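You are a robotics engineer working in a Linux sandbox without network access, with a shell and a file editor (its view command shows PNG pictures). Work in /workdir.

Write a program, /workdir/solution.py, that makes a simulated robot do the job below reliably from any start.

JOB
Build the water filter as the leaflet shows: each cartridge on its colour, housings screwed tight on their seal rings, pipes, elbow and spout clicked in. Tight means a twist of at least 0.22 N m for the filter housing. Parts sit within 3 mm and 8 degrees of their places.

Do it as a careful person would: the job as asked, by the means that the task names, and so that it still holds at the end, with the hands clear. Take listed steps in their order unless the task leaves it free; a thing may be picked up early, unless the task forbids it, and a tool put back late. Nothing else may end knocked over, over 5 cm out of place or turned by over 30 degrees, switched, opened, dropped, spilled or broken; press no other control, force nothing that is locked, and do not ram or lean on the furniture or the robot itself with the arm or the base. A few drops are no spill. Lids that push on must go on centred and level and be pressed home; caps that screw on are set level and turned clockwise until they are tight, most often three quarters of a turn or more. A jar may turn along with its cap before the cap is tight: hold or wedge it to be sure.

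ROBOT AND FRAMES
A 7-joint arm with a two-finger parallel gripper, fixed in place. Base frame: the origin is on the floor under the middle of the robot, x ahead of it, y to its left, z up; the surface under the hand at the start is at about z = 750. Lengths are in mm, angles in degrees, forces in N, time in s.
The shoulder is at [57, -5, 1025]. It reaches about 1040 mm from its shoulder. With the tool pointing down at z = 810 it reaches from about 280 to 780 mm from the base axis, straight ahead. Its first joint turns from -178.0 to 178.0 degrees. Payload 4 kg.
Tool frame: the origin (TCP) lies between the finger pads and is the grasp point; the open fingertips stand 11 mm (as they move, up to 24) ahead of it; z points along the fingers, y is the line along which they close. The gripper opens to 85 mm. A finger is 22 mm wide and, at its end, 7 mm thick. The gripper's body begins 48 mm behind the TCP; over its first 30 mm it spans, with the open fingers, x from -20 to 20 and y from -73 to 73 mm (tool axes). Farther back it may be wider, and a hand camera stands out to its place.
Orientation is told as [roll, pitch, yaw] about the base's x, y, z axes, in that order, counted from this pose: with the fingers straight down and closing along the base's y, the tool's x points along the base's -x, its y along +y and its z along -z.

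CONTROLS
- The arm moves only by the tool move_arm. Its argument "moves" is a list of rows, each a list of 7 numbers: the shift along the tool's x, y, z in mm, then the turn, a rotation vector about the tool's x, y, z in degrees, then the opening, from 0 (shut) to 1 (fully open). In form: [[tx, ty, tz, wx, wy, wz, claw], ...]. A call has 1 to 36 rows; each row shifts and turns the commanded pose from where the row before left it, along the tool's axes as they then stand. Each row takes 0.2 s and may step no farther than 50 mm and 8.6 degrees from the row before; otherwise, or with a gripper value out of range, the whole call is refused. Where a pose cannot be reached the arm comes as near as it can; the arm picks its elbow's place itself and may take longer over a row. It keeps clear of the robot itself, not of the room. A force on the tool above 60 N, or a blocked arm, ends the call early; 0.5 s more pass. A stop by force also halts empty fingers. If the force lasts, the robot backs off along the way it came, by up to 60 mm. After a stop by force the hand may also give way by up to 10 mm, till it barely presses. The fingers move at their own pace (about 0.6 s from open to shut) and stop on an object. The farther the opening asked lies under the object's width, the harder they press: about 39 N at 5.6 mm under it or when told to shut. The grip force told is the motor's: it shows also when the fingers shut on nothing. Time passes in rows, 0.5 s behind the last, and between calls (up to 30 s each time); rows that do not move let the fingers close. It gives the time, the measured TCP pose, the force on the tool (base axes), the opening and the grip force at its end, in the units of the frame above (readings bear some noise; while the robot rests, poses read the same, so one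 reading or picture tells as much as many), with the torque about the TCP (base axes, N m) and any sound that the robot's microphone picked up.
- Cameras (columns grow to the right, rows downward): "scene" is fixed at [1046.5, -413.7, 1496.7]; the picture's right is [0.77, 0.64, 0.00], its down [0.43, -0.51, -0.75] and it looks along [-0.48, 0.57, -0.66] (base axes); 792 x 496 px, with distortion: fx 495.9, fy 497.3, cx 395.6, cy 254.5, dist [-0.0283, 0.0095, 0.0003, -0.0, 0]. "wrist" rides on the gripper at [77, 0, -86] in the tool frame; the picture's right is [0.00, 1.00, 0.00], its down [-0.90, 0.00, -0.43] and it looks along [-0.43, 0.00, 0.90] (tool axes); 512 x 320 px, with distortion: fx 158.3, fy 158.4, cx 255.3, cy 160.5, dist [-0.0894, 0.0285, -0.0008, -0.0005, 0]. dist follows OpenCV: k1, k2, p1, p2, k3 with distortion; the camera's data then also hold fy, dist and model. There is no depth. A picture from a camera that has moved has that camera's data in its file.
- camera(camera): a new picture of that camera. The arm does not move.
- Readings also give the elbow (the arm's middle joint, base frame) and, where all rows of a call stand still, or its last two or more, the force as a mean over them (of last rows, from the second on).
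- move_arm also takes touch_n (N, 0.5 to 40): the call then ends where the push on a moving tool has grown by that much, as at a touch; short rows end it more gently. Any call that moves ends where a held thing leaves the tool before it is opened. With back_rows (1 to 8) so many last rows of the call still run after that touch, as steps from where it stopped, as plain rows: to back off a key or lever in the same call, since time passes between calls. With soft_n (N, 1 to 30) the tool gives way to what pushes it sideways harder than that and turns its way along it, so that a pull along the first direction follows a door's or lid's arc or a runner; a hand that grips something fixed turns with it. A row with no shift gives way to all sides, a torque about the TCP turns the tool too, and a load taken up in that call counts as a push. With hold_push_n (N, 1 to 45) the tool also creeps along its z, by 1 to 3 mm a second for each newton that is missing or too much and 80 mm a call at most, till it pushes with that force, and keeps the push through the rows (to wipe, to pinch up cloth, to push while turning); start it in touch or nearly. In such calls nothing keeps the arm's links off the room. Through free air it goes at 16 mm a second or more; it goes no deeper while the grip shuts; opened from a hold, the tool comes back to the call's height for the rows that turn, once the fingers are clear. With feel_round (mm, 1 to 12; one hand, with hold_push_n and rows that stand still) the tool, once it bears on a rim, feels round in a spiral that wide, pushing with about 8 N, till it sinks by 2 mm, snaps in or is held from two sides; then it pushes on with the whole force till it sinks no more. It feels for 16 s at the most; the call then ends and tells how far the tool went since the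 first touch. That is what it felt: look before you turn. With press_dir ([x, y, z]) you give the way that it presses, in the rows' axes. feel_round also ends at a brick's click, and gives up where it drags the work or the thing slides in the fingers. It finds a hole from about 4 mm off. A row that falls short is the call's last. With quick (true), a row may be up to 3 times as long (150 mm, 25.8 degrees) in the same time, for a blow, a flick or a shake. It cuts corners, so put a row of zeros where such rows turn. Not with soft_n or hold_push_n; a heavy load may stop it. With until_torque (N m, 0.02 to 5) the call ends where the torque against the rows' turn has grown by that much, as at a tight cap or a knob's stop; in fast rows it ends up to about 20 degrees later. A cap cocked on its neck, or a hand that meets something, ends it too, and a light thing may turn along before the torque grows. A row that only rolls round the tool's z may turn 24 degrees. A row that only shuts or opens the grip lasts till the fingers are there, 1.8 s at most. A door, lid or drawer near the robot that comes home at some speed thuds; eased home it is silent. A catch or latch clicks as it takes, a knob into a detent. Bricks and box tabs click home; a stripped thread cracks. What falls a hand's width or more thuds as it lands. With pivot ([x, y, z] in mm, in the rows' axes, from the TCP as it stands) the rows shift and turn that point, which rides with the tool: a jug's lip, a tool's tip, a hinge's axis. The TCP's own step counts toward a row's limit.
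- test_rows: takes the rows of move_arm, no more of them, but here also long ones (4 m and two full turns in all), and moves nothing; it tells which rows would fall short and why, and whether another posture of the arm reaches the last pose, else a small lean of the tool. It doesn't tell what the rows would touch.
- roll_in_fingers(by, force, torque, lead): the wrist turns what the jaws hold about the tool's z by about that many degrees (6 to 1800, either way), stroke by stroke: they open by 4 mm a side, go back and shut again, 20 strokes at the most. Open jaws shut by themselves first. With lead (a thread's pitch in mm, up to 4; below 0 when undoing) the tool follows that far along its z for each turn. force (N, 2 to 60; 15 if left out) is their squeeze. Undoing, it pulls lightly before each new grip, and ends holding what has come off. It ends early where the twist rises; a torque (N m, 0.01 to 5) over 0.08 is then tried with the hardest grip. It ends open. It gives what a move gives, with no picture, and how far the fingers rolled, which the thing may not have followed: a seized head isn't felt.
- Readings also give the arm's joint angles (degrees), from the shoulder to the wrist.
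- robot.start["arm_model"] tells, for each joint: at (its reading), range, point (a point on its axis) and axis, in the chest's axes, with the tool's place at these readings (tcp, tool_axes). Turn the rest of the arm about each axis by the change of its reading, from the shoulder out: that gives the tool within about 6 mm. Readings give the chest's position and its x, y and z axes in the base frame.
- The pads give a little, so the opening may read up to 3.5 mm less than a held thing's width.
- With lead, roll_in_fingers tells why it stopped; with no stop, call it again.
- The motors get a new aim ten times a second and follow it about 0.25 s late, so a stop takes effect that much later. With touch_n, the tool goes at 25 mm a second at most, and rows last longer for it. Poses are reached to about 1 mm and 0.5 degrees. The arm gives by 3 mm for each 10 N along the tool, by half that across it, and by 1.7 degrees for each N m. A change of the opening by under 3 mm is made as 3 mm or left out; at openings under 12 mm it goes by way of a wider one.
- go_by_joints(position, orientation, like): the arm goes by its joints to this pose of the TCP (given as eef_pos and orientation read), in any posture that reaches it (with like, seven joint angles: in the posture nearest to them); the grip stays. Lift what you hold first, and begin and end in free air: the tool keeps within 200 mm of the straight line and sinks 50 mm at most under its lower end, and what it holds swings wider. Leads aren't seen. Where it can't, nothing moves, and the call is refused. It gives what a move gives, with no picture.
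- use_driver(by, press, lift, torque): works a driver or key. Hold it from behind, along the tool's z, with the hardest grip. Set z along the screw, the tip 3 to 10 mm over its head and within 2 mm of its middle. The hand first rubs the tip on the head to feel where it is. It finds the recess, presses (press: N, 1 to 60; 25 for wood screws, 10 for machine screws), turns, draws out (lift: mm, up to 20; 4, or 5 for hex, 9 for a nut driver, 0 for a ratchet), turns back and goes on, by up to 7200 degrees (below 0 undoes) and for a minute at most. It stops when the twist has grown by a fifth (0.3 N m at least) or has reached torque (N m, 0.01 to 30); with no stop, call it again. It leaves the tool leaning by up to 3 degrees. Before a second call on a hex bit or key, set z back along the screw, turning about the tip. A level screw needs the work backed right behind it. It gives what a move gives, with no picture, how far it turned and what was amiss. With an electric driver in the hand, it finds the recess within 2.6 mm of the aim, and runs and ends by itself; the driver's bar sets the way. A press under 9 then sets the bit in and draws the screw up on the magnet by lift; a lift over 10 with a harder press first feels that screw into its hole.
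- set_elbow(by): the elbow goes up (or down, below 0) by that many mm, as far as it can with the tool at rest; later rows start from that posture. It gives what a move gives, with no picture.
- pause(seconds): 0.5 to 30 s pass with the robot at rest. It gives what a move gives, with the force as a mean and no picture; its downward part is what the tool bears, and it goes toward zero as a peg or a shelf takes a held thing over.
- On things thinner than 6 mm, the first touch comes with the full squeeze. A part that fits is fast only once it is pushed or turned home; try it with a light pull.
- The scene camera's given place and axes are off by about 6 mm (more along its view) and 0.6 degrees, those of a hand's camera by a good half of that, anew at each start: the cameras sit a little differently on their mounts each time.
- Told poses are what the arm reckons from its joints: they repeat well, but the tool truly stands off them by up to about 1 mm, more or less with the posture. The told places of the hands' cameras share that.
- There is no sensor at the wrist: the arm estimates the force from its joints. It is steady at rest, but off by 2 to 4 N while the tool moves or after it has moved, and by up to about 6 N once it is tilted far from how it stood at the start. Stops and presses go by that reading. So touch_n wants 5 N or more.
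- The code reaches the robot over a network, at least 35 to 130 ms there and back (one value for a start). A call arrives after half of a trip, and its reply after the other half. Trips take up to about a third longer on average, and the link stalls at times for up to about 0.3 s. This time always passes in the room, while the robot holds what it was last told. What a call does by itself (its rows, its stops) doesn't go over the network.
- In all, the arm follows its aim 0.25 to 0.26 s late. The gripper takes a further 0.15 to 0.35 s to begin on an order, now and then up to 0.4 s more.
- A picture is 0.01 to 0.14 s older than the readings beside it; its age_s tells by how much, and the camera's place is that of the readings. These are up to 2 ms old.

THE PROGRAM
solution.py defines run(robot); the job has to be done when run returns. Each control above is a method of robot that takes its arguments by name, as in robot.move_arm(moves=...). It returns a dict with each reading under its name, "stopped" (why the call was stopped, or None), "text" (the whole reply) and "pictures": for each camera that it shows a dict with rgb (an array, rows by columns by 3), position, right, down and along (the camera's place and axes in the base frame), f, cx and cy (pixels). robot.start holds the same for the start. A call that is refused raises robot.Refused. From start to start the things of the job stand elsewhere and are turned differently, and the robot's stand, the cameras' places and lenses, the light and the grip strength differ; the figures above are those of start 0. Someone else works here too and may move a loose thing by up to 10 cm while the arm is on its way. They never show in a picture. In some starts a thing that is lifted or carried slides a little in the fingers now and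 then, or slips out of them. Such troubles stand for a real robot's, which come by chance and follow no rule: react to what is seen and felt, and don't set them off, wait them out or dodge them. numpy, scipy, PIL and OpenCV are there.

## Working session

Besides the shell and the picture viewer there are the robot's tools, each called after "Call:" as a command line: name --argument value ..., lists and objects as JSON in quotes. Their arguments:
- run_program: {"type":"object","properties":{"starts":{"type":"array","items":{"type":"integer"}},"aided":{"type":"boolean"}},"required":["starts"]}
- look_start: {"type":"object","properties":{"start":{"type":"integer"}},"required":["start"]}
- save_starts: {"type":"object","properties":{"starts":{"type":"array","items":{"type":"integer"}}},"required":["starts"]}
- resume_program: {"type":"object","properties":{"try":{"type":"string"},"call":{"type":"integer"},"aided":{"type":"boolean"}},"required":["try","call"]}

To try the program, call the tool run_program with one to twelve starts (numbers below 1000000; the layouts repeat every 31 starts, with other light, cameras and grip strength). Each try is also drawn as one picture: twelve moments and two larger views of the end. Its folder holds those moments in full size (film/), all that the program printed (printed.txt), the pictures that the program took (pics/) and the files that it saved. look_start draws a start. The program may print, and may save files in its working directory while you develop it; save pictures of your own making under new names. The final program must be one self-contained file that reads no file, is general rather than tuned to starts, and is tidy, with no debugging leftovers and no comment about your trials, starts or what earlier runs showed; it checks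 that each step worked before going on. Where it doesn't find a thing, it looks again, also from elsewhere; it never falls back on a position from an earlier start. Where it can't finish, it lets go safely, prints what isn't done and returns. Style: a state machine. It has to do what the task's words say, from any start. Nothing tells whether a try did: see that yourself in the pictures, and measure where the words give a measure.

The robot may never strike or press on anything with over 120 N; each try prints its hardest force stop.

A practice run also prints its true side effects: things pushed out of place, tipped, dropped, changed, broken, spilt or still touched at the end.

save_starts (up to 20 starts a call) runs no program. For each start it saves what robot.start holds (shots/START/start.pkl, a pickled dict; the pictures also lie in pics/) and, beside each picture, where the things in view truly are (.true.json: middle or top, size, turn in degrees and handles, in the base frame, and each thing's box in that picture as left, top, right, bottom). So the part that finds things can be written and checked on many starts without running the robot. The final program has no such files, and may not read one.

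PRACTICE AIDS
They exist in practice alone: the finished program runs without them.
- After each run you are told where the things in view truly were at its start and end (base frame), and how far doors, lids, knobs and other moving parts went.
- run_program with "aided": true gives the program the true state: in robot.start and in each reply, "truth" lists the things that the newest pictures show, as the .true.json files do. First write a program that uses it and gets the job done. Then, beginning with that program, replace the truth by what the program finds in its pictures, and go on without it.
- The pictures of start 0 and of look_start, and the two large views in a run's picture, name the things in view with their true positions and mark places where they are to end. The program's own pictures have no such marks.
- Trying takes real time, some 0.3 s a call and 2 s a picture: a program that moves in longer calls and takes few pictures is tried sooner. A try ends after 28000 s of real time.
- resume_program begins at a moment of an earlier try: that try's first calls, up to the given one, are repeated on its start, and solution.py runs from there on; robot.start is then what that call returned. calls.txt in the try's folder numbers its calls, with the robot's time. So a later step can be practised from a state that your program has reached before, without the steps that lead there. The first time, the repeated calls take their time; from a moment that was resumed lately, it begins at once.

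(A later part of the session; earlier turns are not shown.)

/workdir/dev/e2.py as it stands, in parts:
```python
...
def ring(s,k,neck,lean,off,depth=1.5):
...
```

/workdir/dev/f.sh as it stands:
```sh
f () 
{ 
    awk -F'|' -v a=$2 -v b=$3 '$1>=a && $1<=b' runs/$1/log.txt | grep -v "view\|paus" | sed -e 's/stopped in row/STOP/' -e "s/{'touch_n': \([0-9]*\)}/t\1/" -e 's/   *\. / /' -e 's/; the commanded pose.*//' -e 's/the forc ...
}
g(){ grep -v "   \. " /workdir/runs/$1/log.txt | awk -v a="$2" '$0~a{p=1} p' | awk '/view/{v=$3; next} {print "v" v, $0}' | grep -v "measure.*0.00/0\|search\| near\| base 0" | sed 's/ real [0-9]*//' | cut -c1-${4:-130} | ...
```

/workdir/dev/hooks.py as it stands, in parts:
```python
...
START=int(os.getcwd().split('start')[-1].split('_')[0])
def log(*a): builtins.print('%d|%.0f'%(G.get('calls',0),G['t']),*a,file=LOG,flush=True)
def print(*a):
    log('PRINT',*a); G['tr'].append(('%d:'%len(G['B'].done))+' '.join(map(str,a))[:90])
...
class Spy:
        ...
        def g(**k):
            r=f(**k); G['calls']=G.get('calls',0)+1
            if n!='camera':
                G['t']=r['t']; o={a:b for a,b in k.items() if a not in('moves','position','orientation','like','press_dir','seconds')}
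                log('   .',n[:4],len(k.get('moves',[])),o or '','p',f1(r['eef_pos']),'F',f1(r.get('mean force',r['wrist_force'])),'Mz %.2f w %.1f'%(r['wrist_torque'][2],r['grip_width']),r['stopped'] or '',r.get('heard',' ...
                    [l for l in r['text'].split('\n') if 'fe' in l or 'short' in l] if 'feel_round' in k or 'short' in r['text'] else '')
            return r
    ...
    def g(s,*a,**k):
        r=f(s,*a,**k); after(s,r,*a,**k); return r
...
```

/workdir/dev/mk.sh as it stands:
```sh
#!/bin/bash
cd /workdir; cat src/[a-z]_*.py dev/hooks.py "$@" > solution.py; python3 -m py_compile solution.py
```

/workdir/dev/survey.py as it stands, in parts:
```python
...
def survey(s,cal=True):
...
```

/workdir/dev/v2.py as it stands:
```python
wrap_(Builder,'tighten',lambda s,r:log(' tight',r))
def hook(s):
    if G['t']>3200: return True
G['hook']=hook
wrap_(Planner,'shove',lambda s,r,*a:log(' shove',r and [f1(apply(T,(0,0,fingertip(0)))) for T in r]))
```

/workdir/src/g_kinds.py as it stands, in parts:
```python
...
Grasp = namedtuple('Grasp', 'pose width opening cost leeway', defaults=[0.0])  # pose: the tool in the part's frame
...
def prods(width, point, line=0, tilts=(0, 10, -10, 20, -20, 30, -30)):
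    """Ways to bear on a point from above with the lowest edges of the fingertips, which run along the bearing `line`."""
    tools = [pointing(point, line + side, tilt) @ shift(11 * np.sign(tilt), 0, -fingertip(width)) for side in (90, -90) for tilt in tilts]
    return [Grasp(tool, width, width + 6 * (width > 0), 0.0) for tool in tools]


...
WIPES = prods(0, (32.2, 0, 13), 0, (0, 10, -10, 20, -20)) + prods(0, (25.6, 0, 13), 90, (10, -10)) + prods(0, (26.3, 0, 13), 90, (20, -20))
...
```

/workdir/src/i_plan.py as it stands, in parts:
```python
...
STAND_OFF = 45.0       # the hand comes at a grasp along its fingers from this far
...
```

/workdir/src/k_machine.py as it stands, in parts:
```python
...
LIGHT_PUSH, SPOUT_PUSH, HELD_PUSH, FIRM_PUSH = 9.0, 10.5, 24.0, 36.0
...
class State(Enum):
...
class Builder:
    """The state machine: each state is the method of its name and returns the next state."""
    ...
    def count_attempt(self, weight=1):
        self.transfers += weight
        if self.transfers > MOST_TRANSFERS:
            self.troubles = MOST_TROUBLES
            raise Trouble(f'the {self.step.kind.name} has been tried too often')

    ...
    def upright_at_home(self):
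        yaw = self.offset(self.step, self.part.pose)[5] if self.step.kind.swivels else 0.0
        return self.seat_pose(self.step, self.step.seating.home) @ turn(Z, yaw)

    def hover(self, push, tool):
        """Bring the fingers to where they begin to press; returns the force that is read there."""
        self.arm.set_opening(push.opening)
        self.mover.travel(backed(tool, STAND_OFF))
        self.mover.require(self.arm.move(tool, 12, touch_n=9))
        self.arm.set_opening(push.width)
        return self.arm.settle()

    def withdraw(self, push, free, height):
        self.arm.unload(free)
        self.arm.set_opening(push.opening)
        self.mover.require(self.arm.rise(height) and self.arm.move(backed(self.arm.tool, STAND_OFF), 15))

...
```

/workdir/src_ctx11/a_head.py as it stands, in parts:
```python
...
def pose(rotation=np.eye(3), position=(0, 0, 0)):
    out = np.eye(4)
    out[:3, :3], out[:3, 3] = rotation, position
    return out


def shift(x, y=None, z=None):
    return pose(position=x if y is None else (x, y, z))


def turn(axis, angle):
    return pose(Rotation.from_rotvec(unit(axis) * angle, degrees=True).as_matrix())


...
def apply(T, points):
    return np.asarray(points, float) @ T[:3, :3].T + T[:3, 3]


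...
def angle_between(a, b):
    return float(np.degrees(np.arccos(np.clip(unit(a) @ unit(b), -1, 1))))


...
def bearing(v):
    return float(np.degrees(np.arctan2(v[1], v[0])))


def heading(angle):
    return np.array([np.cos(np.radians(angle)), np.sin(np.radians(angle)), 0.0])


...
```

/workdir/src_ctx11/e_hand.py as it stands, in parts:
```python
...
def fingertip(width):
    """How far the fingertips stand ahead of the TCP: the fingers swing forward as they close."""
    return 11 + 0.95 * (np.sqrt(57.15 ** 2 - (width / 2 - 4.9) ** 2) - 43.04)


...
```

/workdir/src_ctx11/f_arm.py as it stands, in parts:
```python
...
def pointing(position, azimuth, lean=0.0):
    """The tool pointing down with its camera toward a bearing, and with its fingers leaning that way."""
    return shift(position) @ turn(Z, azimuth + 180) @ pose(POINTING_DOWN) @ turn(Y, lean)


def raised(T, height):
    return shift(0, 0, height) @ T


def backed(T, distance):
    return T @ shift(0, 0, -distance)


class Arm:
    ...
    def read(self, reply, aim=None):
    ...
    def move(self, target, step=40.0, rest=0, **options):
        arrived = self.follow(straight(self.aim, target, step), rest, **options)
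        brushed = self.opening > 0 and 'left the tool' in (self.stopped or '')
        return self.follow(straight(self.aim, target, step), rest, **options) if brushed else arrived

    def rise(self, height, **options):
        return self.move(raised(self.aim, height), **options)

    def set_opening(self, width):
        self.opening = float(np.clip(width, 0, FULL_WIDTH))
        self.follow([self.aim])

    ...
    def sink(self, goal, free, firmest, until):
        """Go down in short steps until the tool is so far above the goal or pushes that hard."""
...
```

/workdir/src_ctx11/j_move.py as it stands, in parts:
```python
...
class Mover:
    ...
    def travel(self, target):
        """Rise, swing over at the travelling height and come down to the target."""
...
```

Call:
run_program --starts '[15532,15503,15510,15513,15527,15528,15529,15519,15520,15525,15511,15502]'

```text
start 15532: the program ran to its end; ended at 357 s after 249 calls; force stops 0; side effects: none; picture: runs/027_start15532/film.png
truly, at the start (base frame, mm): filter base middle [658.0, 359.0, 781.0], turned 133.0 degrees; seal ring middle [423.0, 366.0, 766.0], turned -47.0 degrees; sediment cartridge middle [443.0, 665.0, 805.0], turned 174.0 degrees; seal ring middle [488.0, 297.0, 766.0], turned -47.0 degrees; carbon cartridge middle [360.0, 470.0, 805.0], turned 25.0 degrees; seal ring middle [553.0, 228.0, 766.0], turned -47.0 degrees; mineral cartridge middle [239.0, 522.0, 805.0], turned 74.0 degrees; filter housing middle [902.0, 332.0, 813.0], turned -168.0 degrees; filter housing middle [781.0, 154.0, 818.0], turned -27.0 degrees; filter housing middle [667.0, 122.0, 818.0], turned 179.0 degrees; link pipe middle [502.0, 521.0, 773.0], turned -40.0 degrees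; link pipe middle [330.0, 663.0, 771.0], turned 3.0 degrees; inlet elbow middle [350.0, 400.0, 763.0], turned 125.0 degrees; filter spout middle [855.0, 238.0, 763.0], turned 5.0 degrees
truly, at the end (base frame, mm): filter base middle [658.0, 359.0, 781.0], turned 133.0 degrees; seal ring middle [699.0, 281.0, 793.0], turned -116.0 degrees; sediment cartridge middle [443.0, 665.0, 805.0], turned 174.0 degrees; seal ring middle [642.0, 343.0, 793.0], turned -48.0 degrees; carbon cartridge middle [360.0, 470.0, 805.0], turned 25.0 degrees; seal ring middle [584.0, 406.0, 793.0], turned -64.0 degrees; mineral cartridge middle [239.0, 522.0, 805.0], turned 74.0 degrees; filter housing middle [902.0, 332.0, 813.0], turned -168.0 degrees; filter housing middle [781.0, 154.0, 818.0], turned -27.0 degrees; filter housing middle [667.0, 122.0, 818.0], turned 179.0 degrees; link pipe middle [502.0, 521.0, 773.0], turned -40.0 degrees; link pipe middle [330.0, 663.0, 771.0], turned 3.0 degrees; inlet elbow middle [350.0, 400.0, 763.0], turned 125.0 degrees; filter spout middle [855.0, 238.0, 763.0], turned 8.0 degrees; filter kit tray middle [552.0, 357.0, 770.0], turned -47.0 degrees; filter leaflet middle [772.0, 608.0, 883.0], turned -38.0 degrees
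done 3 t=356 real=417

start 15503: the program ran to its end; ended at 333 s after 231 calls; force stops 0; side effects: none; picture: runs/027_start15503/film.png
truly, at the start (base frame, mm): filter base middle [643.0, 210.0, 781.0], turned -44.0 degrees; seal ring middle [472.0, 170.0, 766.0], turned -44.0 degrees; sediment cartridge middle [434.0, 416.0, 805.0], turned -81.0 degrees; seal ring middle [540.0, 104.0, 766.0], turned -44.0 degrees; carbon cartridge middle [432.0, 303.0, 805.0], turned -31.0 degrees; seal ring middle [608.0, 38.0, 766.0], turned -44.0 degrees; mineral cartridge middle [341.0, 324.0, 805.0], turned 66.0 degrees; filter housing middle [810.0, 84.0, 818.0], turned -102.0 degrees; filter housing middle [834.0, -45.0, 818.0], turned -44.0 degrees; filter housing middle [755.0, -75.0, 818.0], turned 115.0 degrees; link pipe middle [588.0, 534.0, 768.0], turned -174.0 degrees; link pipe middle [443.0, 559.0, 764.0], turned 133.0 degrees; inlet elbow middle [396.0, 164.0, 765.0], turned 119.0 degrees; filter spout middle [856.0, 13.0, 763.0], turned -13.0 degrees
truly, at the end (base frame, mm): filter base middle [643.0, 210.0, 781.0], turned -44.0 degrees; seal ring middle [659.0, 226.0, 793.0], turned -65.0 degrees; sediment cartridge middle [434.0, 416.0, 805.0], turned -81.0 degrees; seal ring middle [597.0, 286.0, 793.0], turned -57.0 degrees; carbon cartridge middle [432.0, 303.0, 805.0], turned -31.0 degrees; seal ring middle [719.0, 167.0, 793.0], turned -71.0 degrees; mineral cartridge middle [341.0, 324.0, 805.0], turned 66.0 degrees; filter housing middle [810.0, 84.0, 818.0], turned -102.0 degrees; filter housing middle [834.0, -45.0, 818.0], turned -44.0 degrees; filter housing middle [755.0, -75.0, 818.0], turned 115.0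 degrees; link pipe middle [588.0, 534.0, 768.0], turned -174.0 degrees; link pipe middle [443.0, 559.0, 764.0], turned 133.0 degrees; inlet elbow middle [396.0, 164.0, 765.0], turned 119.0 degrees; filter spout middle [856.0, 13.0, 763.0], turned -13.0 degrees; filter kit tray middle [601.0, 167.0, 770.0], turned -44.0 degrees; filter leaflet middle [865.0, 315.0, 883.0], turned -46.0 degrees
done 3 t=332 real=404 1:CARRY: the seal ring slipped out of the fingers

start 15510: the program ran to its end; ended at 384 s after 282 calls; force stops 0; side effects: none; picture: runs/027_start15510/film.png
truly, at the start (base frame, mm): filter base middle [568.0, 228.0, 781.0], turned -45.0 degrees; seal ring middle [396.0, 191.0, 766.0], turned -45.0 degrees; sediment cartridge middle [346.0, 286.0, 805.0], turned 59.0 degrees; seal ring middle [463.0, 124.0, 766.0], turned -45.0 degrees; carbon cartridge middle [251.0, 390.0, 805.0], turned -156.0 degrees; seal ring middle [530.0, 57.0, 766.0], turned -45.0 degrees; mineral cartridge middle [187.0, 334.0, 805.0], turned -92.0 degrees; filter housing middle [742.0, 117.0, 818.0], turned -143.0 degrees; filter housing middle [732.0, -18.0, 818.0], turned 57.0 degrees; filter housing middle [576.0, -16.0, 818.0], turned 62.0 degrees; link pipe middle [399.0, 433.0, 773.0], turned -82.0 degrees; link pipe middle [385.0, 525.0, 773.0], turned -51.0 degrees; inlet elbow middle [303.0, 238.0, 763.0], turned 74.0 degrees; filter spout middle [849.0, 104.0, 765.0], turned -152.0 degrees; filter kit tray middle [525.0, 186.0, 770.0], turned -45.0 degrees; filter leaflet middle [701.0, 426.0, 883.0], turned -47.0 degrees
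truly, at the end (base frame, mm): filter base middle [568.0, 228.0, 781.0], turned -45.0 degrees; seal ring middle [523.0, 304.0, 793.0], turned -57.0 degrees; sediment cartridge middle [346.0, 286.0, 805.0], turned 59.0 degrees; seal ring middle [583.0, 244.0, 793.0], turned -51.0 degrees; carbon cartridge middle [251.0, 390.0, 805.0], turned -156.0 degrees; seal ring middle [644.0, 185.0, 793.0], turned -71.0 degrees; mineral cartridge middle [187.0, 334.0, 805.0], turned -92.0 degrees; filter housing middle [742.0, 117.0, 818.0], turned -143.0 degrees; filter housing middle [732.0, -18.0, 818.0], turned 57.0 degrees; filter housing middle [576.0, -16.0, 818.0], turned 62.0 degrees; link pipe middle [399.0, 433.0, 773.0], turned -82.0 degrees; link pipe middle [385.0, 525.0, 773.0], turned -51.0 degrees; inlet elbow middle [303.0, 238.0, 763.0], turned 74.0 degrees; filter spout middle [849.0, 104.0, 765.0], turned -152.0 degrees; filter kit tray middle [525.0, 186.0, 770.0], turned -45.0 degrees; filter leaflet middle [701.0, 426.0, 883.0], turned -47.0 degrees
done 3 t=383 real=452

start 15513: the program ran to its end; ended at 500 s after 367 calls; force stops 0; side effects: none; picture: runs/027_start15513/film.png
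truly, at the start (base frame, mm): filter base middle [497.0, 370.0, 781.0], turned -45.0 degrees; seal ring middle [325.0, 332.0, 766.0], turned -45.0 degrees; sediment cartridge middle [217.0, 404.0, 805.0], turned -168.0 degrees; seal ring middle [392.0, 265.0, 766.0], turned -45.0 degrees; carbon cartridge middle [274.0, 571.0, 805.0], turned -39.0 degrees; seal ring middle [460.0, 198.0, 766.0], turned -45.0 degrees; mineral cartridge middle [172.0, 476.0, 805.0], turned -45.0 degrees; filter housing middle [672.0, 187.0, 818.0], turned 115.0 degrees; filter housing middle [593.0, 17.0, 818.0], turned -51.0 degrees; filter housing middle [559.0, 146.0, 818.0], turned 62.0 degrees; link pipe middle [412.0, 654.0, 768.0], turned -5.0 degrees; link pipe middle [286.0, 472.0, 773.0], turned -62.0 degrees; inlet elbow middle [272.0, 655.0, 767.0], turned 21.0 degrees; filter spout middle [538.0, 45.0, 761.0], turned -11.0 degrees; filter kit tray middle [455.0, 327.0, 770.0], turned -45.0 degrees
truly, at the end (base frame, mm): filter base middle [491.0, 366.0, 781.0], turned -43.0 degrees; seal ring middle [568.0, 323.0, 793.0], turned -63.0 degrees; sediment cartridge middle [217.0, 404.0, 805.0], turned -168.0 degrees; seal ring middle [506.0, 382.0, 793.0], turned -83.0 degrees; carbon cartridge middle [274.0, 571.0, 805.0], turned -39.0 degrees; seal ring middle [443.0, 440.0, 793.0], turned -20.0 degrees; mineral cartridge middle [172.0, 476.0, 805.0], turned -45.0 degrees; filter housing middle [672.0, 187.0, 818.0], turned 115.0 degrees; filter housing middle [593.0, 17.0, 818.0], turned -51.0 degrees; filter housing middle [559.0, 146.0, 818.0], turned 62.0 degrees; link pipe middle [412.0, 654.0, 768.0], turned -5.0 degrees; link pipe middle [286.0, 472.0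, 773.0], turned -62.0 degrees; inlet elbow middle [272.0, 655.0, 765.0], turned 21.0 degrees; filter spout middle [538.0, 45.0, 761.0], turned -11.0 degrees; filter kit tray middle [455.0, 327.0, 770.0], turned -45.0 degrees; filter leaflet middle [713.0, 499.0, 883.0], turned -39.0 degrees
done 3 t=499 real=516 1:CHECK: the seal ring is not in its seat

start 15527: the program ran to its end; ended at 388 s after 266 calls; force stops 0; side effects: none; picture: runs/027_start15527/film.png
truly, at the start (base frame, mm): filter base middle [493.0, 362.0, 781.0], turned -45.0 degrees; seal ring middle [321.0, 325.0, 766.0], turned -45.0 degrees; sediment cartridge middle [285.0, 558.0, 805.0], turned 143.0 degrees; seal ring middle [388.0, 258.0, 766.0], turned -45.0 degrees; carbon cartridge middle [329.0, 469.0, 805.0], turned -127.0 degrees; seal ring middle [456.0, 191.0, 766.0], turned -45.0 degrees; mineral cartridge middle [249.0, 479.0, 805.0], turned 91.0 degrees; filter housing middle [644.0, 220.0, 818.0], turned 17.0 degrees; filter housing middle [582.0, 68.0, 818.0], turned 115.0 degrees; filter housing middle [526.0, 140.0, 818.0], turned -128.0 degrees; link pipe middle [401.0, 534.0, 773.0], turned 59.0 degrees; link pipe middle [252.0, 614.0, 773.0], turned -120.0 degrees; inlet elbow middle [169.0, 406.0, 763.0], turned 123.0 degrees; filter spout middle [711.0, 183.0, 763.0], turned -89.0 degrees; filter kit tray middle [451.0, 320.0, 770.0], turned -45.0 degrees; filter leaflet middle [708.0, 488.0, 883.0], turned -38.0 degrees
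truly, at the end (base frame, mm): filter base middle [493.0, 362.0, 781.0], turned -45.0 degrees; seal ring middle [449.0, 438.0, 793.0], turned -39.0 degrees; sediment cartridge middle [285.0, 558.0, 805.0], turned 143.0 degrees; seal ring middle [508.0, 379.0, 793.0], turned -59.0 degrees; carbon cartridge middle [329.0, 469.0, 805.0], turned -127.0 degrees; seal ring middle [569.0, 318.0, 793.0], turned -47.0 degrees; mineral cartridge middle [249.0, 479.0, 805.0], turned 91.0 degrees; filter housing middle [644.0, 220.0, 818.0], turned 17.0 degrees; filter housing middle [582.0, 68.0, 818.0], turned 115.0 degrees; filter housing middle [526.0, 140.0, 818.0], turned -128.0 degrees; link pipe middle [401.0, 534.0, 773.0], turned 59.0 degrees; link pipe middle [252.0, 614.0, 773.0], turned -120.0 degrees; inlet elbow middle [169.0, 406.0, 763.0], turned 123.0 degrees; filter spout middle [711.0, 183.0, 763.0], turned -89.0 degrees; filter kit tray middle [451.0, 320.0, 770.0], turned -45.0 degrees; filter leaflet middle [708.0, 488.0, 883.0], turned -38.0 degrees
done 3 t=387 real=413

start 15528: the program ran to its end; ended at 563 s after 415 calls; force stops 0; side effects: none; picture: runs/027_start15528/film.png
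truly, at the start (base frame, mm): filter base middle [568.0, 370.0, 781.0], turned -45.0 degrees; seal ring middle [396.0, 332.0, 766.0], turned -45.0 degrees; sediment cartridge middle [334.0, 380.0, 805.0], turned 146.0 degrees; seal ring middle [463.0, 265.0, 766.0], turned -45.0 degrees; carbon cartridge middle [342.0, 548.0, 805.0], turned 104.0 degrees; seal ring middle [530.0, 198.0, 766.0], turned -45.0 degrees; mineral cartridge middle [206.0, 486.0, 805.0], turned 124.0 degrees; filter housing middle [731.0, 204.0, 818.0], turned -48.0 degrees; filter housing middle [745.0, 76.0, 818.0], turned 163.0 degrees; filter housing middle [586.0, 97.0, 818.0], turned 98.0 degrees; link pipe middle [473.0, 618.0, 771.0], turned -128.0 degrees; link pipe middle [381.0, 696.0, 771.0], turned -118.0 degrees; inlet elbow middle [303.0, 615.0, 768.0], turned 138.0 degrees; filter spout middle [890.0, 209.0, 758.0], turned 125.0 degrees
truly, at the end (base frame, mm): filter base middle [568.0, 370.0, 781.0], turned -45.0 degrees; seal ring middle [524.0, 445.0, 793.0], turned -55.0 degrees; sediment cartridge middle [334.0, 380.0, 805.0], turned 146.0 degrees; seal ring middle [584.0, 385.0, 793.0], turned -42.0 degrees; carbon cartridge middle [342.0, 548.0, 805.0], turned 104.0 degrees; seal ring middle [644.0, 325.0, 793.0], turned -67.0 degrees; mineral cartridge middle [206.0, 487.0, 805.0], turned 124.0 degrees; filter housing middle [731.0, 204.0, 818.0], turned -48.0 degrees; filter housing middle [745.0, 76.0, 818.0], turned 163.0 degrees; filter housing middle [586.0, 97.0, 818.0], turned 98.0 degrees; link pipe middle [473.0, 618.0, 771.0], turned -128.0 degrees; link pipe middle [381.0, 696.0, 771.0], turned -118.0 degrees; inlet elbow middle [303.0, 615.0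, 768.0], turned 137.0 degrees; filter spout middle [890.0, 209.0, 758.0], turned 125.0 degrees; filter kit tray middle [525.0, 327.0, 770.0], turned -45.0 degrees; filter leaflet middle [743.0, 566.0, 883.0], turned -42.0 degrees
done 3 t=563 real=551 1:CHECK: the seal ring is not in its seat

start 15529: the program ran to its end; ended at 262 s after 178 calls; force stops 0; side effects: none; picture: runs/027_start15529/film.png
truly, at the start (base frame, mm): filter base middle [532.0, 264.0, 781.0], turned -45.0 degrees; seal ring middle [361.0, 226.0, 766.0], turned -45.0 degrees; sediment cartridge middle [327.0, 308.0, 805.0], turned 125.0 degrees; seal ring middle [428.0, 159.0, 766.0], turned -45.0 degrees; carbon cartridge middle [320.0, 397.0, 805.0], turned 132.0 degrees; seal ring middle [495.0, 92.0, 766.0], turned -45.0 degrees; mineral cartridge middle [208.0, 406.0, 805.0], turned 61.0 degrees; filter housing middle [687.0, 126.0, 818.0], turned -139.0 degrees; filter housing middle [584.0, 38.0, 818.0], turned 34.0 degrees; filter housing middle [675.0, -67.0, 818.0], turned 81.0 degrees; link pipe middle [407.0, 412.0, 773.0], turned 81.0 degrees; link pipe middle [392.0, 279.0, 773.0], turned 130.0 degrees; inlet elbow middle [120.0, 340.0, 758.0], turned -109.0 degrees; filter spout middle [600.0, -96.0, 766.0], turned -53.0 degrees
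truly, at the end (base frame, mm): filter base middle [532.0, 264.0, 781.0], turned -45.0 degrees; seal ring middle [488.0, 339.0, 793.0], turned -70.0 degrees; sediment cartridge middle [327.0, 308.0, 805.0], turned 125.0 degrees; seal ring middle [607.0, 219.0, 793.0], turned -88.0 degrees; carbon cartridge middle [320.0, 397.0, 805.0], turned 132.0 degrees; seal ring middle [547.0, 279.0, 793.0], turned -47.0 degrees; mineral cartridge middle [208.0, 406.0, 805.0], turned 61.0 degrees; filter housing middle [687.0, 126.0, 818.0], turned -139.0 degrees; filter housing middle [584.0, 38.0, 818.0], turned 34.0 degrees; filter housing middle [675.0, -67.0, 818.0], turned 81.0 degrees; link pipe middle [407.0, 412.0, 773.0], turned 81.0 degrees; link pipe middle [392.0, 279.0, 773.0], turned 130.0 degrees; inlet elbow middle [120.0, 340.0, 758.0], turned -109.0 degrees; filter spout middle [600.0, -96.0, 766.0], turned -53.0 degrees; filter kit tray middle [490.0, 221.0, 770.0], turned -45.0 degrees; filter leaflet middle [733.0, 426.0, 883.0], turned -46.0 degrees
done 3 t=262 real=356

start 15519: the program ran to its end; ended at 306 s after 209 calls; force stops 0; side effects: none; picture: runs/027_start15519/film.png
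truly, at the start (base frame, mm): filter base middle [532.0, 264.0, 781.0], turned -45.0 degrees; seal ring middle [361.0, 226.0, 766.0], turned -45.0 degrees; sediment cartridge middle [269.0, 257.0, 805.0], turned -6.0 degrees; seal ring middle [428.0, 159.0, 766.0], turned -45.0 degrees; carbon cartridge middle [302.0, 395.0, 805.0], turned 44.0 degrees; seal ring middle [495.0, 92.0, 766.0], turned -45.0 degrees; mineral cartridge middle [296.0, 482.0, 805.0], turned 48.0 degrees; filter housing middle [680.0, 126.0, 818.0], turned 123.0 degrees; filter housing middle [568.0, -29.0, 818.0], turned 116.0 degrees; filter housing middle [655.0, -64.0, 818.0], turned -113.0 degrees; link pipe middle [449.0, 462.0, 773.0], turned -27.0 degrees; link pipe middle [163.0, 426.0, 771.0], turned 7.0 degrees; inlet elbow middle [200.0, 522.0, 758.0], turned 10.0 degrees; filter spout middle [853.0, 111.0, 763.0], turned -155.0 degrees; filter kit tray middle [490.0, 221.0, 770.0], turned -45.0 degrees; filter leaflet middle [642.0, 486.0, 883.0], turned -50.0 degrees
truly, at the end (base frame, mm): filter base middle [532.0, 264.0, 781.0], turned -45.0 degrees; seal ring middle [609.0, 219.0, 793.0], turned -88.0 degrees; sediment cartridge middle [269.0, 257.0, 805.0], turned -6.0 degrees; seal ring middle [549.0, 278.0, 793.0], turned -68.0 degrees; carbon cartridge middle [302.0, 395.0, 805.0], turned 44.0 degrees; seal ring middle [489.0, 339.0, 793.0], turned -68.0 degrees; mineral cartridge middle [296.0, 482.0, 805.0], turned 48.0 degrees; filter housing middle [680.0, 126.0, 818.0], turned 123.0 degrees; filter housing middle [568.0, -29.0, 818.0], turned 116.0 degrees; filter housing middle [655.0, -64.0, 818.0], turned -113.0 degrees; link pipe middle [449.0,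 462.0, 773.0], turned -27.0 degrees; link pipe middle [163.0, 426.0, 771.0], turned 6.0 degrees; inlet elbow middle [200.0, 522.0, 758.0], turned 10.0 degrees; filter spout middle [853.0, 111.0, 763.0], turned -155.0 degrees; filter kit tray middle [490.0, 221.0, 770.0], turned -45.0 degrees; filter leaflet middle [642.0, 486.0, 883.0], turned -50.0 degrees
done 3 t=305 real=348

start 15520: the program ran to its end; ended at 512 s after 387 calls; force stops 0; side effects: none; picture: runs/027_start15520/film.png
truly, at the start (base frame, mm): filter base middle [518.0, 343.0, 781.0], turned -45.0 degrees; seal ring middle [346.0, 306.0, 766.0], turned -45.0 degrees; sediment cartridge middle [214.0, 463.0, 805.0], turned 138.0 degrees; seal ring middle [413.0, 239.0, 766.0], turned -45.0 degrees; carbon cartridge middle [281.0, 394.0, 805.0], turned -56.0 degrees; seal ring middle [480.0, 172.0, 766.0], turned -45.0 degrees; mineral cartridge middle [320.0, 456.0, 805.0], turned 17.0 degrees; filter housing middle [862.0, 305.0, 813.0], turned 136.0 degrees; filter housing middle [567.0, 124.0, 818.0], turned 126.0 degrees; filter housing middle [619.0, 43.0, 818.0], turned 114.0 degrees; link pipe middle [398.0, 542.0, 775.0], turned -45.0 degrees; link pipe middle [203.0, 550.0, 771.0], turned -100.0 degrees; inlet elbow middle [300.0, 659.0, 763.0], turned -145.0 degrees; filter spout middle [702.0, 68.0, 763.0], turned -110.0 degrees; filter kit tray middle [476.0, 301.0, 770.0], turned -45.0 degrees
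truly, at the end (base frame, mm): filter base middle [518.0, 343.0, 781.0], turned -45.0 degrees; seal ring middle [474.0, 418.0, 793.0], turned -67.0 degrees; sediment cartridge middle [214.0, 463.0, 805.0], turned 138.0 degrees; seal ring middle [533.0, 359.0, 793.0], turned -71.0 degrees; carbon cartridge middle [281.0, 394.0, 805.0], turned -56.0 degrees; seal ring middle [593.0, 298.0, 793.0], turned -59.0 degrees; mineral cartridge middle [320.0, 456.0, 805.0], turned 17.0 degrees; filter housing middle [862.0, 305.0, 813.0], turned 136.0 degrees; filter housing middle [567.0, 124.0, 818.0], turned 126.0 degrees; filter housing middle [619.0, 43.0, 818.0], turned 114.0 degrees; link pipe middle [398.0, 542.0, 775.0], turned -45.0 degrees; link pipe middle [203.0, 550.0, 771.0], turned -100.0 degrees; inlet elbow middle [299.0, 659.0, 763.0], turned -145.0 degrees; filter spout middle [702.0, 68.0, 763.0], turned -110.0 degrees; filter kit tray middle [476.0, 301.0, 770.0], turned -45.0 degrees; filter leaflet middle [657.0, 547.0, 883.0], turned -52.0 degrees
done 3 t=512 real=515

start 15525: the program ran to its end; ended at 450 s after 330 calls; force stops 0; side effects: none; picture: runs/027_start15525/film.png
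truly, at the start (base frame, mm): filter base middle [532.0, 264.0, 781.0], turned -45.0 degrees; seal ring middle [361.0, 226.0, 766.0], turned -45.0 degrees; sediment cartridge middle [261.0, 286.0, 805.0], turned 178.0 degrees; seal ring middle [428.0, 159.0, 766.0], turned -45.0 degrees; carbon cartridge middle [212.0, 383.0, 805.0], turned -148.0 degrees; seal ring middle [495.0, 92.0, 766.0], turned -45.0 degrees; mineral cartridge middle [325.0, 365.0, 805.0], turned -95.0 degrees; filter housing middle [699.0, 130.0, 818.0], turned -22.0 degrees; filter housing middle [698.0, 2.0, 818.0], turned 99.0 degrees; filter housing middle [598.0, -66.0, 818.0], turned -155.0 degrees; link pipe middle [454.0, 573.0, 768.0], turned 134.0 degrees; link pipe middle [363.0, 412.0, 775.0], turned -45.0 degrees; inlet elbow middle [404.0, 264.0, 763.0], turned -51.0 degrees; filter spout middle [762.0, 52.0, 764.0], turned -65.0 degrees; filter kit tray middle [490.0, 221.0, 770.0], turned -45.0 degrees
truly, at the end (base frame, mm): filter base middle [533.0, 264.0, 781.0], turned -45.0 degrees; seal ring middle [547.0, 280.0, 793.0], turned -50.0 degrees; sediment cartridge middle [261.0, 286.0, 805.0], turned 178.0 degrees; seal ring middle [608.0, 219.0, 793.0], turned -50.0 degrees; carbon cartridge middle [212.0, 383.0, 805.0], turned -148.0 degrees; seal ring middle [488.0, 340.0, 793.0], turned -79.0 degrees; mineral cartridge middle [325.0, 365.0, 805.0], turned -95.0 degrees; filter housing middle [699.0, 130.0, 818.0], turned -22.0 degrees; filter housing middle [698.0, 2.0, 818.0], turned 99.0 degrees; filter housing middle [598.0, -66.0, 818.0], turned -155.0 degrees; link pipe middle [454.0, 573.0, 768.0], turned 134.0 degrees; link pipe middle [363.0, 412.0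, 775.0], turned -45.0 degrees; inlet elbow middle [404.0, 264.0, 763.0], turned -51.0 degrees; filter spout middle [762.0, 52.0, 764.0], turned -65.0 degrees; filter kit tray middle [490.0, 221.0, 770.0], turned -45.0 degrees; filter leaflet middle [782.0, 351.0, 883.0], turned -48.0 degrees
done 3 t=449 real=425

start 15511: the program ran to its end; ended at 340 s after 245 calls; force stops 0; side effects: none; picture: runs/027_start15511/film.png
truly, at the start (base frame, mm): filter base middle [532.0, 334.0, 781.0], turned -45.0 degrees; seal ring middle [361.0, 297.0, 766.0], turned -45.0 degrees; sediment cartridge middle [307.0, 335.0, 805.0], turned -61.0 degrees; seal ring middle [428.0, 230.0, 766.0], turned -45.0 degrees; carbon cartridge middle [298.0, 452.0, 805.0], turned 40.0 degrees; seal ring middle [495.0, 163.0, 766.0], turned -45.0 degrees; mineral cartridge middle [161.0, 450.0, 805.0], turned 96.0 degrees; filter housing middle [760.0, 186.0, 818.0], turned 63.0 degrees; filter housing middle [644.0, 162.0, 818.0], turned 123.0 degrees; filter housing middle [579.0, 91.0, 818.0], turned -85.0 degrees; link pipe middle [412.0, 532.0, 775.0], turned -45.0 degrees; link pipe middle [316.0, 521.0, 773.0], turned -45.0 degrees; inlet elbow middle [198.0, 334.0, 758.0], turned -105.0 degrees; filter spout middle [626.0, 19.0, 764.0], turned -151.0 degrees; filter kit tray middle [490.0, 292.0, 770.0], turned -45.0 degrees
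truly, at the end (base frame, mm): filter base middle [532.0, 335.0, 781.0], turned -45.0 degrees; seal ring middle [487.0, 411.0, 793.0], turned -75.0 degrees; sediment cartridge middle [307.0, 335.0, 805.0], turned -61.0 degrees; seal ring middle [548.0, 350.0, 793.0], turned -53.0 degrees; carbon cartridge middle [298.0, 452.0, 805.0], turned 40.0 degrees; seal ring middle [608.0, 290.0, 793.0], turned -58.0 degrees; mineral cartridge middle [161.0, 450.0, 805.0], turned 96.0 degrees; filter housing middle [760.0, 186.0, 818.0], turned 63.0 degrees; filter housing middle [644.0, 162.0, 818.0], turned 123.0 degrees; filter housing middle [579.0, 91.0, 818.0], turned -85.0 degrees; link pipe middle [412.0, 532.0, 775.0], turned -45.0 degrees; link pipe middle [316.0, 521.0, 773.0], turned -45.0 degrees; inlet elbow middle [198.0, 334.0, 758.0], turned -105.0 degrees; filter spout middle [626.0, 19.0, 764.0], turned -151.0 degrees; filter kit tray middle [490.0, 292.0, 770.0], turned -45.0 degrees; filter leaflet middle [735.0, 488.0, 883.0], turned -56.0 degrees
done 3 t=340 real=399

start 15502: the program ran to its end; ended at 274 s after 177 calls; force stops 0; side effects: none; picture: runs/027_start15502/film.png
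truly, at the start (base frame, mm): filter base middle [513.0, 273.0, 781.0], turned -45.0 degrees; seal ring middle [341.0, 237.0, 766.0], turned -45.0 degrees; sediment cartridge middle [258.0, 282.0, 805.0], turned -65.0 degrees; seal ring middle [407.0, 169.0, 766.0], turned -45.0 degrees; carbon cartridge middle [323.0, 409.0, 805.0], turned 129.0 degrees; seal ring middle [474.0, 102.0, 766.0], turned -45.0 degrees; mineral cartridge middle [194.0, 353.0, 805.0], turned 13.0 degrees; filter housing middle [660.0, 130.0, 818.0], turned -46.0 degrees; filter housing middle [670.0, -38.0, 818.0], turned -153.0 degrees; filter housing middle [609.0, 79.0, 818.0], turned -40.0 degrees; link pipe middle [427.0, 484.0, 773.0], turned -50.0 degrees; link pipe middle [306.0, 477.0, 773.0], turned 35.0 degrees; inlet elbow middle [271.0, 515.0, 763.0], turned -160.0 degrees; filter spout middle [741.0, 132.0, 769.0], turned 12.0 degrees; filter kit tray middle [470.0, 231.0, 770.0], turned -45.0 degrees
truly, at the end (base frame, mm): filter base middle [513.0, 273.0, 781.0], turned -45.0 degrees; seal ring middle [589.0, 228.0, 793.0], turned -79.0 degrees; sediment cartridge middle [258.0, 282.0, 805.0], turned -65.0 degrees; seal ring middle [529.0, 289.0, 793.0], turned -51.0 degrees; carbon cartridge middle [323.0, 409.0, 805.0], turned 129.0 degrees; seal ring middle [469.0, 349.0, 793.0], turned -68.0 degrees; mineral cartridge middle [194.0, 353.0, 805.0], turned 13.0 degrees; filter housing middle [660.0, 130.0, 818.0], turned -46.0 degrees; filter housing middle [670.0, -38.0, 818.0], turned -153.0 degrees; filter housing middle [609.0, 79.0, 818.0], turned -40.0 degrees; link pipe middle [427.0, 484.0, 773.0], turned -50.0 degrees; link pipe middle [306.0, 477.0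, 773.0], turned 35.0 degrees; inlet elbow middle [271.0, 515.0, 763.0], turned -160.0 degrees; filter spout middle [741.0, 132.0, 769.0], turned 12.0 degrees; filter kit tray middle [470.0, 231.0, 770.0], turned -45.0 degrees; filter leaflet middle [730.0, 430.0, 883.0], turned -37.0 degrees
done 3 t=274 real=342
```

```bash
cd /workdir; cat > dev/rg.sh <<'E'
for r in runs/$1_*; do n=$(basename $r); grep -v '   \. ' $r/log.txt | grep 'atseat\|WIPE\|FLATTEN\|NEXT_STEP.*seal\|PRINT' | sed -e 's/^[0-9|]* *//' -e 's/NEXT_STEP \([0-9]\).*/@N\1/' -e 's/WIPE.*/W/' -e 's/FLATTEN.*/F/' -e 's/atseat [0-9./]* //' -e 's/ -\?0.0\]/]/' | tr '\n' ' ' | tr '@' '\n' | grep 'W\|F' | sed "s/^/${n##*t} /" | cut -c1-330; done
E
bash dev/rg.sh 027
```

```text
15510 N0 [0.2 0.2 11.0 -16.9 6.3] F [0.3 0.2 10.9 -16.3 5.5] W [-0.1 -0.0 1.7 -0.9 -0.9] 
15510 N1 [0.3 0.4 11.7 -20.7 4.2] F [0.1 0.6 11.3 -22.3 3.5] W [0.1 -0.8 1.4 1.0 -0.3] 
15510 N2 [0.2 0.1 10.8 -15.8 12.3] F [0.2 -0.0 10.2 -14.9 14.3] W [-0.6 0.2 0.7 -1.7 -0.6] 
15511 N0 [0.2 0.4 10.4 -12.4 11.5] F [0.3 0.3 10.8 -13.8 13.6] W [-1.0 0.0 0.5 -0.4 -0.1] 
15511 N1 [0.2 0.4 11.4 -17.9 -0.5] F [-0.1 0.3 10.7 -19.3 -1.5] W [0.3 -0.6 1.3 1.7 1.8] 
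15513 N1 [0.2 0.6 11.1 -21.2 3.0] F [0.5 0.6 11.6 -20.2 3.7] W [0.8 0.4 1.4 -0.6 0.8] 
15513 N2 [0.4 -0.4 10.0 -16.3 -2.9] F [0.2 -0.2 9.7 -16.5 4.4] W [1.1 -0.6 1.4 -2.8 -0.7] 
15519 N0 [0.0 0.1 9.9 4.4 -15.0] F [0.4 0.2 7.9 3.0 -12.4] W [1.2 -0.2 1.3 -2.7 0.4] 
15520 N0 [-0.2 -0.4 9.1 -17.4 -0.7] F [0.2 -0.4 8.8 -15.2 -4.8] W [0.9 -0.7 1.3 -0.4 -1.0] 
15520 N1 [0.6 0.2 11.3 -16.5 16.3] F [0.2 0.1 10.6 -5.6 19.2] W [-0.4 -0.4 1.0 0.9 -0.8] 
15520 N2 [-0.4 0.4 11.7 -18.7 -12.4] F [-0.9 1.4 12.7 -20.5 -13.3] W [-0.0 -1.7 12.8 24.4 -0.1] F [0.3 -1.1 11.8 22.3 5.7] W [-0.4 -0.7 8.7 -4.5 7.8] F [-0.1 -0.7 1.0 1.3 0.4] 
15525 N0 [0.5 0.3 11.1 -12.5 18.2] F [0.5 0.1 10.9 -4.7 19.6] W [-0.5 0.1 12.1 -2.4 -22.8] F [-0.8 0.2 11.9 -4.8 -21.6] W [0.8 -0.7 12.3 16.8 16.5] F [1.4 -1.5 13.1 19.5 14.9] W [0.2 1.0 11.9 -21.7 -3.4] F [-0.3 0.8 11.8 -21.7 -5.2] W [0.0 0.4 1.6 -1.0 -0.2] 
15525 N2 [0.0 -0.2 11.0 -3.5 16.5] F [0.3 -0.6 1.1 1.1 0.7] 
15527 N0 [-0.3 1.7 12.2 -22.1 -9.1] F [0.1 1.3 12.2 -23.1 -9.1] W [0.3 0.1 9.6 8.8 -7.5] F [0.2 0.5 1.0 -0.8 1.1] 
15527 N1 [0.7 0.1 11.3 -12.2 13.2] F [0.5 0.1 10.7 -12.4 11.2] W [-0.5 0.1 1.1 -2.6 -0.1] 
15528 N0 [0.7 -0.1 9.2 0.9 -10.6] F [1.0 -0.0 1.3 0.4 0.3] 
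15528 N1 [-0.5 0.2 12.2 -11.5 -19.9] F [-0.6 0.5 12.0 -12.0 -17.7] W [0.5 -0.4 11.2 5.7 21.6] F [0.8 -0.3 11.7 5.5 21.2] W [7.5 -0.9 13.8 4.4 25.5] PRINT CHECK: the seal ring is not in its seat [6.4 -1.0 9.8 0.8 17.4] 
15528 N1 [0.2 -0.1 10.9 1.5 -16.4] F [0.1 -0.0 10.9 1.2 -15.9] W [0.2 -0.0 9.9 -19.2 5.9] F [0.4 0.0 10.9 -18.1 3.4] W [0.9 -0.6 0.6 -0.8 -0.2] 
15532 N1 [0.1 -0.0 10.3 3.8 -11.5] F [0.3 0.3 9.7 13.1 -3.4] W [-0.4 -0.0 9.5 -3.3 19.5] F [-0.4 0.0 8.8 -2.4 14.1] W [-0.5 0.1 1.1 4.3 -6.5] 
```

```bash
cd /workdir; . dev/f.sh; for r in 027_start15510 027_start15532 027_start15525; do awk '/FLATTEN/{p=1} /CHECK/{p=0} p' runs/$r/log.txt | grep "t.*8\|FLAT" | grep "touch_n': 8" | sed -e 's/stopped in row/STOP/' -e 's/the force on the tool changed by as much as was asked/touch/' -e 's/; the commanded.*//' | cut -c1-140; done; grep -n "PRINT" runs/027_start15513/log.txt; g 027_start15513 "NEXT_STEP 1" 40 120
```

```text
98|162    . move 9 {'touch_n': 8} p [523.3 304.8 831.4] F [0.2 3.0 0.7] Mz -0.18 w 48.7 STOP 7: touch
175|257    . move 9 {'touch_n': 8} p [585.0 243.1 831.1] F [2.6 -0.4 0.1] Mz 0.08 w 52.1 STOP 7: touch
253|353    . move 9 {'touch_n': 8} p [644.0 184.5 831.9] F [-1.2 2.3 -2.7] Mz -0.04 w 51.2 STOP 6: touch
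142|226    . move 9 {'touch_n': 8} p [640.7 343.4 828.2] F [-2.6 2.1 2.1] Mz -0.09 w 51.3 STOP 8: touch
177|271    . move 9 {'touch_n': 8} p [643.6 342.8 820.3] F [1.1 -2.3 4.1] Mz 0.04 w 51.7   
97|162    . move 9 {'touch_n': 8} p [487.4 341.3 820.4] F [-2.1 0.7 6.4] Mz 0.03 w 51.7   
133|205    . move 9 {'touch_n': 8} p [487.7 340.0 817.7] F [-1.6 0.3 3.2] Mz -0.08 w 50.4   
168|248    . move 9 {'touch_n': 8} p [488.5 340.9 823.0] F [-2.0 1.9 2.8] Mz -0.18 w 50.7 STOP 9: touch
203|290    . move 9 {'touch_n': 8} p [489.5 338.8 827.8] F [2.0 0.4 2.0] Mz -0.09 w 50.7 STOP 7: touch
321|442    . move 9 {'touch_n': 8} p [608.5 220.2 817.4] F [-1.4 0.0 3.6] Mz -0.13 w 50.7   
181:133|204 PRINT CHECK: the seal ring is not in its seat
v 91|150 NEXT_STEP 1 seal ring
v 91|150 LOCATE 1 seal ring
v26 98|159  measure seal ring 1.00/199 moved [0.0 -0.1 0.0] at [391.4 266.5 766.3] up [-0.0, 0.0, 1.0]
v26 98|159 PLAN 1 seal ring
v26 98|159  plan seal ring seat yaw 164 cost 1.8 w6 gc0.0 lean 0>0 r 469>645
v26 98|159 PICK 1 seal ring
v27 104|170  measure seal ring 0.99/319 moved [0.1 -0.4 0.1] at [391.6 266.1 766.4] up [-0.0, -0.0, 1.0]
v27 109|178 CARRY 1 seal ring
v28 111|179  inhand 0.94/82    [-0.7 0.1 -0.8 -1.1 -0.0 4.2]
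v28 114|186 SEAT 1 seal ring
v29 116|187  inhand 0.95/85    [0.0 -0.1 -0.3 0.4 -0.2 0.0]
v30 119|190  inhand 0.95/84    [0.0 -0.1 -0.2 0.4 -0.2 0.1]
v30 127|199 CHECK 1 seal ring
v32 133|204  atseat 0.97/209 [-0.0 1.2 13.0 -23.0 -10.5 0.0]
v32 133|204 PRINT CHECK: the seal ring is not in its seat
v32 133|204 RECOVER 1 seal ring
v32 134|205 SURVEY 1 seal ring
v44 171|245  atseat 0.97/196 [-0.2 1.3 12.4 -23.7 -8.7 0.0]
v44 171|245 NEXT_STEP 1 seal ring
v44 171|245 LOCATE 1 seal ring
v46 178|252  measure seal ring 0.96/224 moved [0.1 0.1 0.5] at [512.8 388.8 806.2] up [-0.0, 0.41, 0.91]
v46 178|252 PLAN 1 seal ring
v46 178|252  plan seal ring park cost 10.5 w6 gc2.8 lean 17>15 r 636>693
v46 178|252 PICK 1 seal ring
v47 184|263  measure seal ring 0.96/358 moved [-0.0 0.0 0.0] at [512.7 388.8 806.2] up [0.03, 0.41, 0.91]
v47 189|270 CARRY 1 seal ring
v49 194|275  inhand 0.69/71 loose 0.99 again 0.71 0.94 SLID [-7.3 -0.3 1.3 -8.2 -3.5 -4.3]
v49 197|287 SET_DOWN 1 seal ring
v50 199|288  inhand 0.93/69    [0.0 0.1 0.0 0.2 -0.7 0.1]
v50 210|301 LOCATE 1 seal ring
v52 218|310  measure seal ring 1.00/191 moved [1.3 2.4 0.1] at [714.6 -84.4 751.9] up [0.0, 0.0, 1.0]
v52 218|310 PLAN 1 seal ring
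v52 218|310  plan seal ring seat yaw -15 cost 3.0 w6 gc0.5 lean 0>0 r 718>638
v52 218|310 PICK 1 seal ring
v53 224|322  measure seal ring 0.99/313 moved [-0.4 -0.1 0.1] at [714.2 -84.5 751.9] up [0.0, -0.0, 1.0]
v53 229|330 CARRY 1 seal ring
v54 231|331  inhand 0.98/87    [-0.0 1.2 0.4 0.9 -1.4 -2.2]
v54 234|341 SEAT 1 seal ring
v55 236|342  inhand 0.99/87    [0.1 0.1 -0.3 0.1 -0.7 0.2]
v56 239|345  inhand 1.00/86    [0.1 0.1 -0.3 0.1 -0.3 0.1]
```

```bash
cd /workdir
cat > dev/xr.py <<'E'
# repeated wipe trials: unseat the ring by its outside, drop it off-centre, wipe
_fk2=Builder.find_kit
def fk2(s):
    r=_fk2(s); s.steps=[s.steps[(START//31)%3]]; return r
Builder.find_kit=fk2
G['hook']=lambda s:G['t']>TEND
TEND=1500
def rehang(s):
    arm,mover=s.arm,s.mover; s.transfers=s.troubles=0
    if G['t']>TEND: return State.END
    home=s.upright_at_home(); s.part.pose=home
    push,goal=s.planner.push(s.part,home,[g._replace(opening=66) for g in prods(55,(0,0,5.5))]); goal=raised(goal,-4.2)
    arm.set_opening(66); mover.travel(backed(goal,STAND_OFF)); arm.move(goal,10,touch_n=9); arm.set_opening(53); arm.rise(21,step=6)
    arm.move(shift(RNG.uniform(1.6,2.4)*heading(RNG.uniform(0,360)))@raised(goal,18.5),rest=1); arm.set_opening(66); arm.move(backed(arm.tool,STAND_OFF),15)
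    log('NEXT_STEP 0 seal'); return State.CHECK
Builder.step_done=rehang
def wipe(self):
    arm, home = self.arm, self.upright_at_home(); self.count_attempt(1)
    k=G['k']=(G.get('k',START)+1)%len(VARIANTS); name,pushes,way=VARIANTS[k]
    side = bearing(-self.part.pose[:3, 2]); twins=[turn(Z, side + more - bearing(home[:3, 0])) for more in (0, 12, -12)]
    try: push, goal = self.planner.push(self.part, home, pushes, twins)
    except Trouble: name,pushes,way=VARIANTS[0]; push, goal = self.planner.push(self.part, home, pushes, twins)
    log('VARIANT',name,'lean %d'%angle_between(goal[:3,2],-Z))
    above, on_rim, outside = (shift(height * Z - inward * heading(side)) @ goal for inward, height in way)
    free = self.hover(push, above)
    arm.move(on_rim, 3, rest=1, touch_n=9)
    arm.move(outside, 1, rest=1)
    arm.sink(goal, free, LIGHT_PUSH, -1)
    self.withdraw(push, free, 15)
    return State.CHECK
Builder.wipe=Builder.flatten=wipe
def edge(r,lean):
    # the face of the closed fingertips leans like the ring; its inner edge lies at radius r
    return [Grasp(shift(r,0,13)@turn(Y,-lean)@pointing((0,0,0),a)@shift(0,0,-fingertip(0)),0,0,0.) for a in ()] + \
           [Grasp(shift(r,0,13)@turn(Y,-lean)@shift(7,0,0)@pointing((0,0,0),a)@shift(0,0,-fingertip(0)),0,0,0.) for a in (90,-90)]
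VARIANTS=[('old',WIPES,((4,12),(4,5.5),(0.4,4.5))),
          ('gentle',WIPES,((2.8,12),(2.8,7.6),(0.4,6.6))),
          ('parallel',edge(25.2,18),((4,12),(4,6),(0.4,4.5)))]
E
dev/mk.sh dev/v2.py dev/vf.py dev/xr.py; cat > /tmp/t.py <<'E'
exec(open('/workdir/dev/survey.py').read().split("if __name")[0])
for a in (90,-90):
    T=shift(25.2,0,13)@turn(Y,-18)@shift(7,0,0)@pointing((0,0,0),a)@shift(0,0,-fingertip(0))
    print(apply(T,[(0,7,fingertip(0)),(0,-7,fingertip(0)),(11,0,fingertip(0))]).round(1), T[:3,2].round(2))
E
python3 /tmp/t.py
```

```text
[[38.5 -0.  17.3]
 [25.2  0.  13. ]
 [31.9 11.  15.2]] [ 0.31  0.   -0.95]
[[ 25.2   0.   13. ]
 [ 38.5  -0.   17.3]
 [ 31.9 -11.   15.2]] [ 0.31  0.   -0.95]
```

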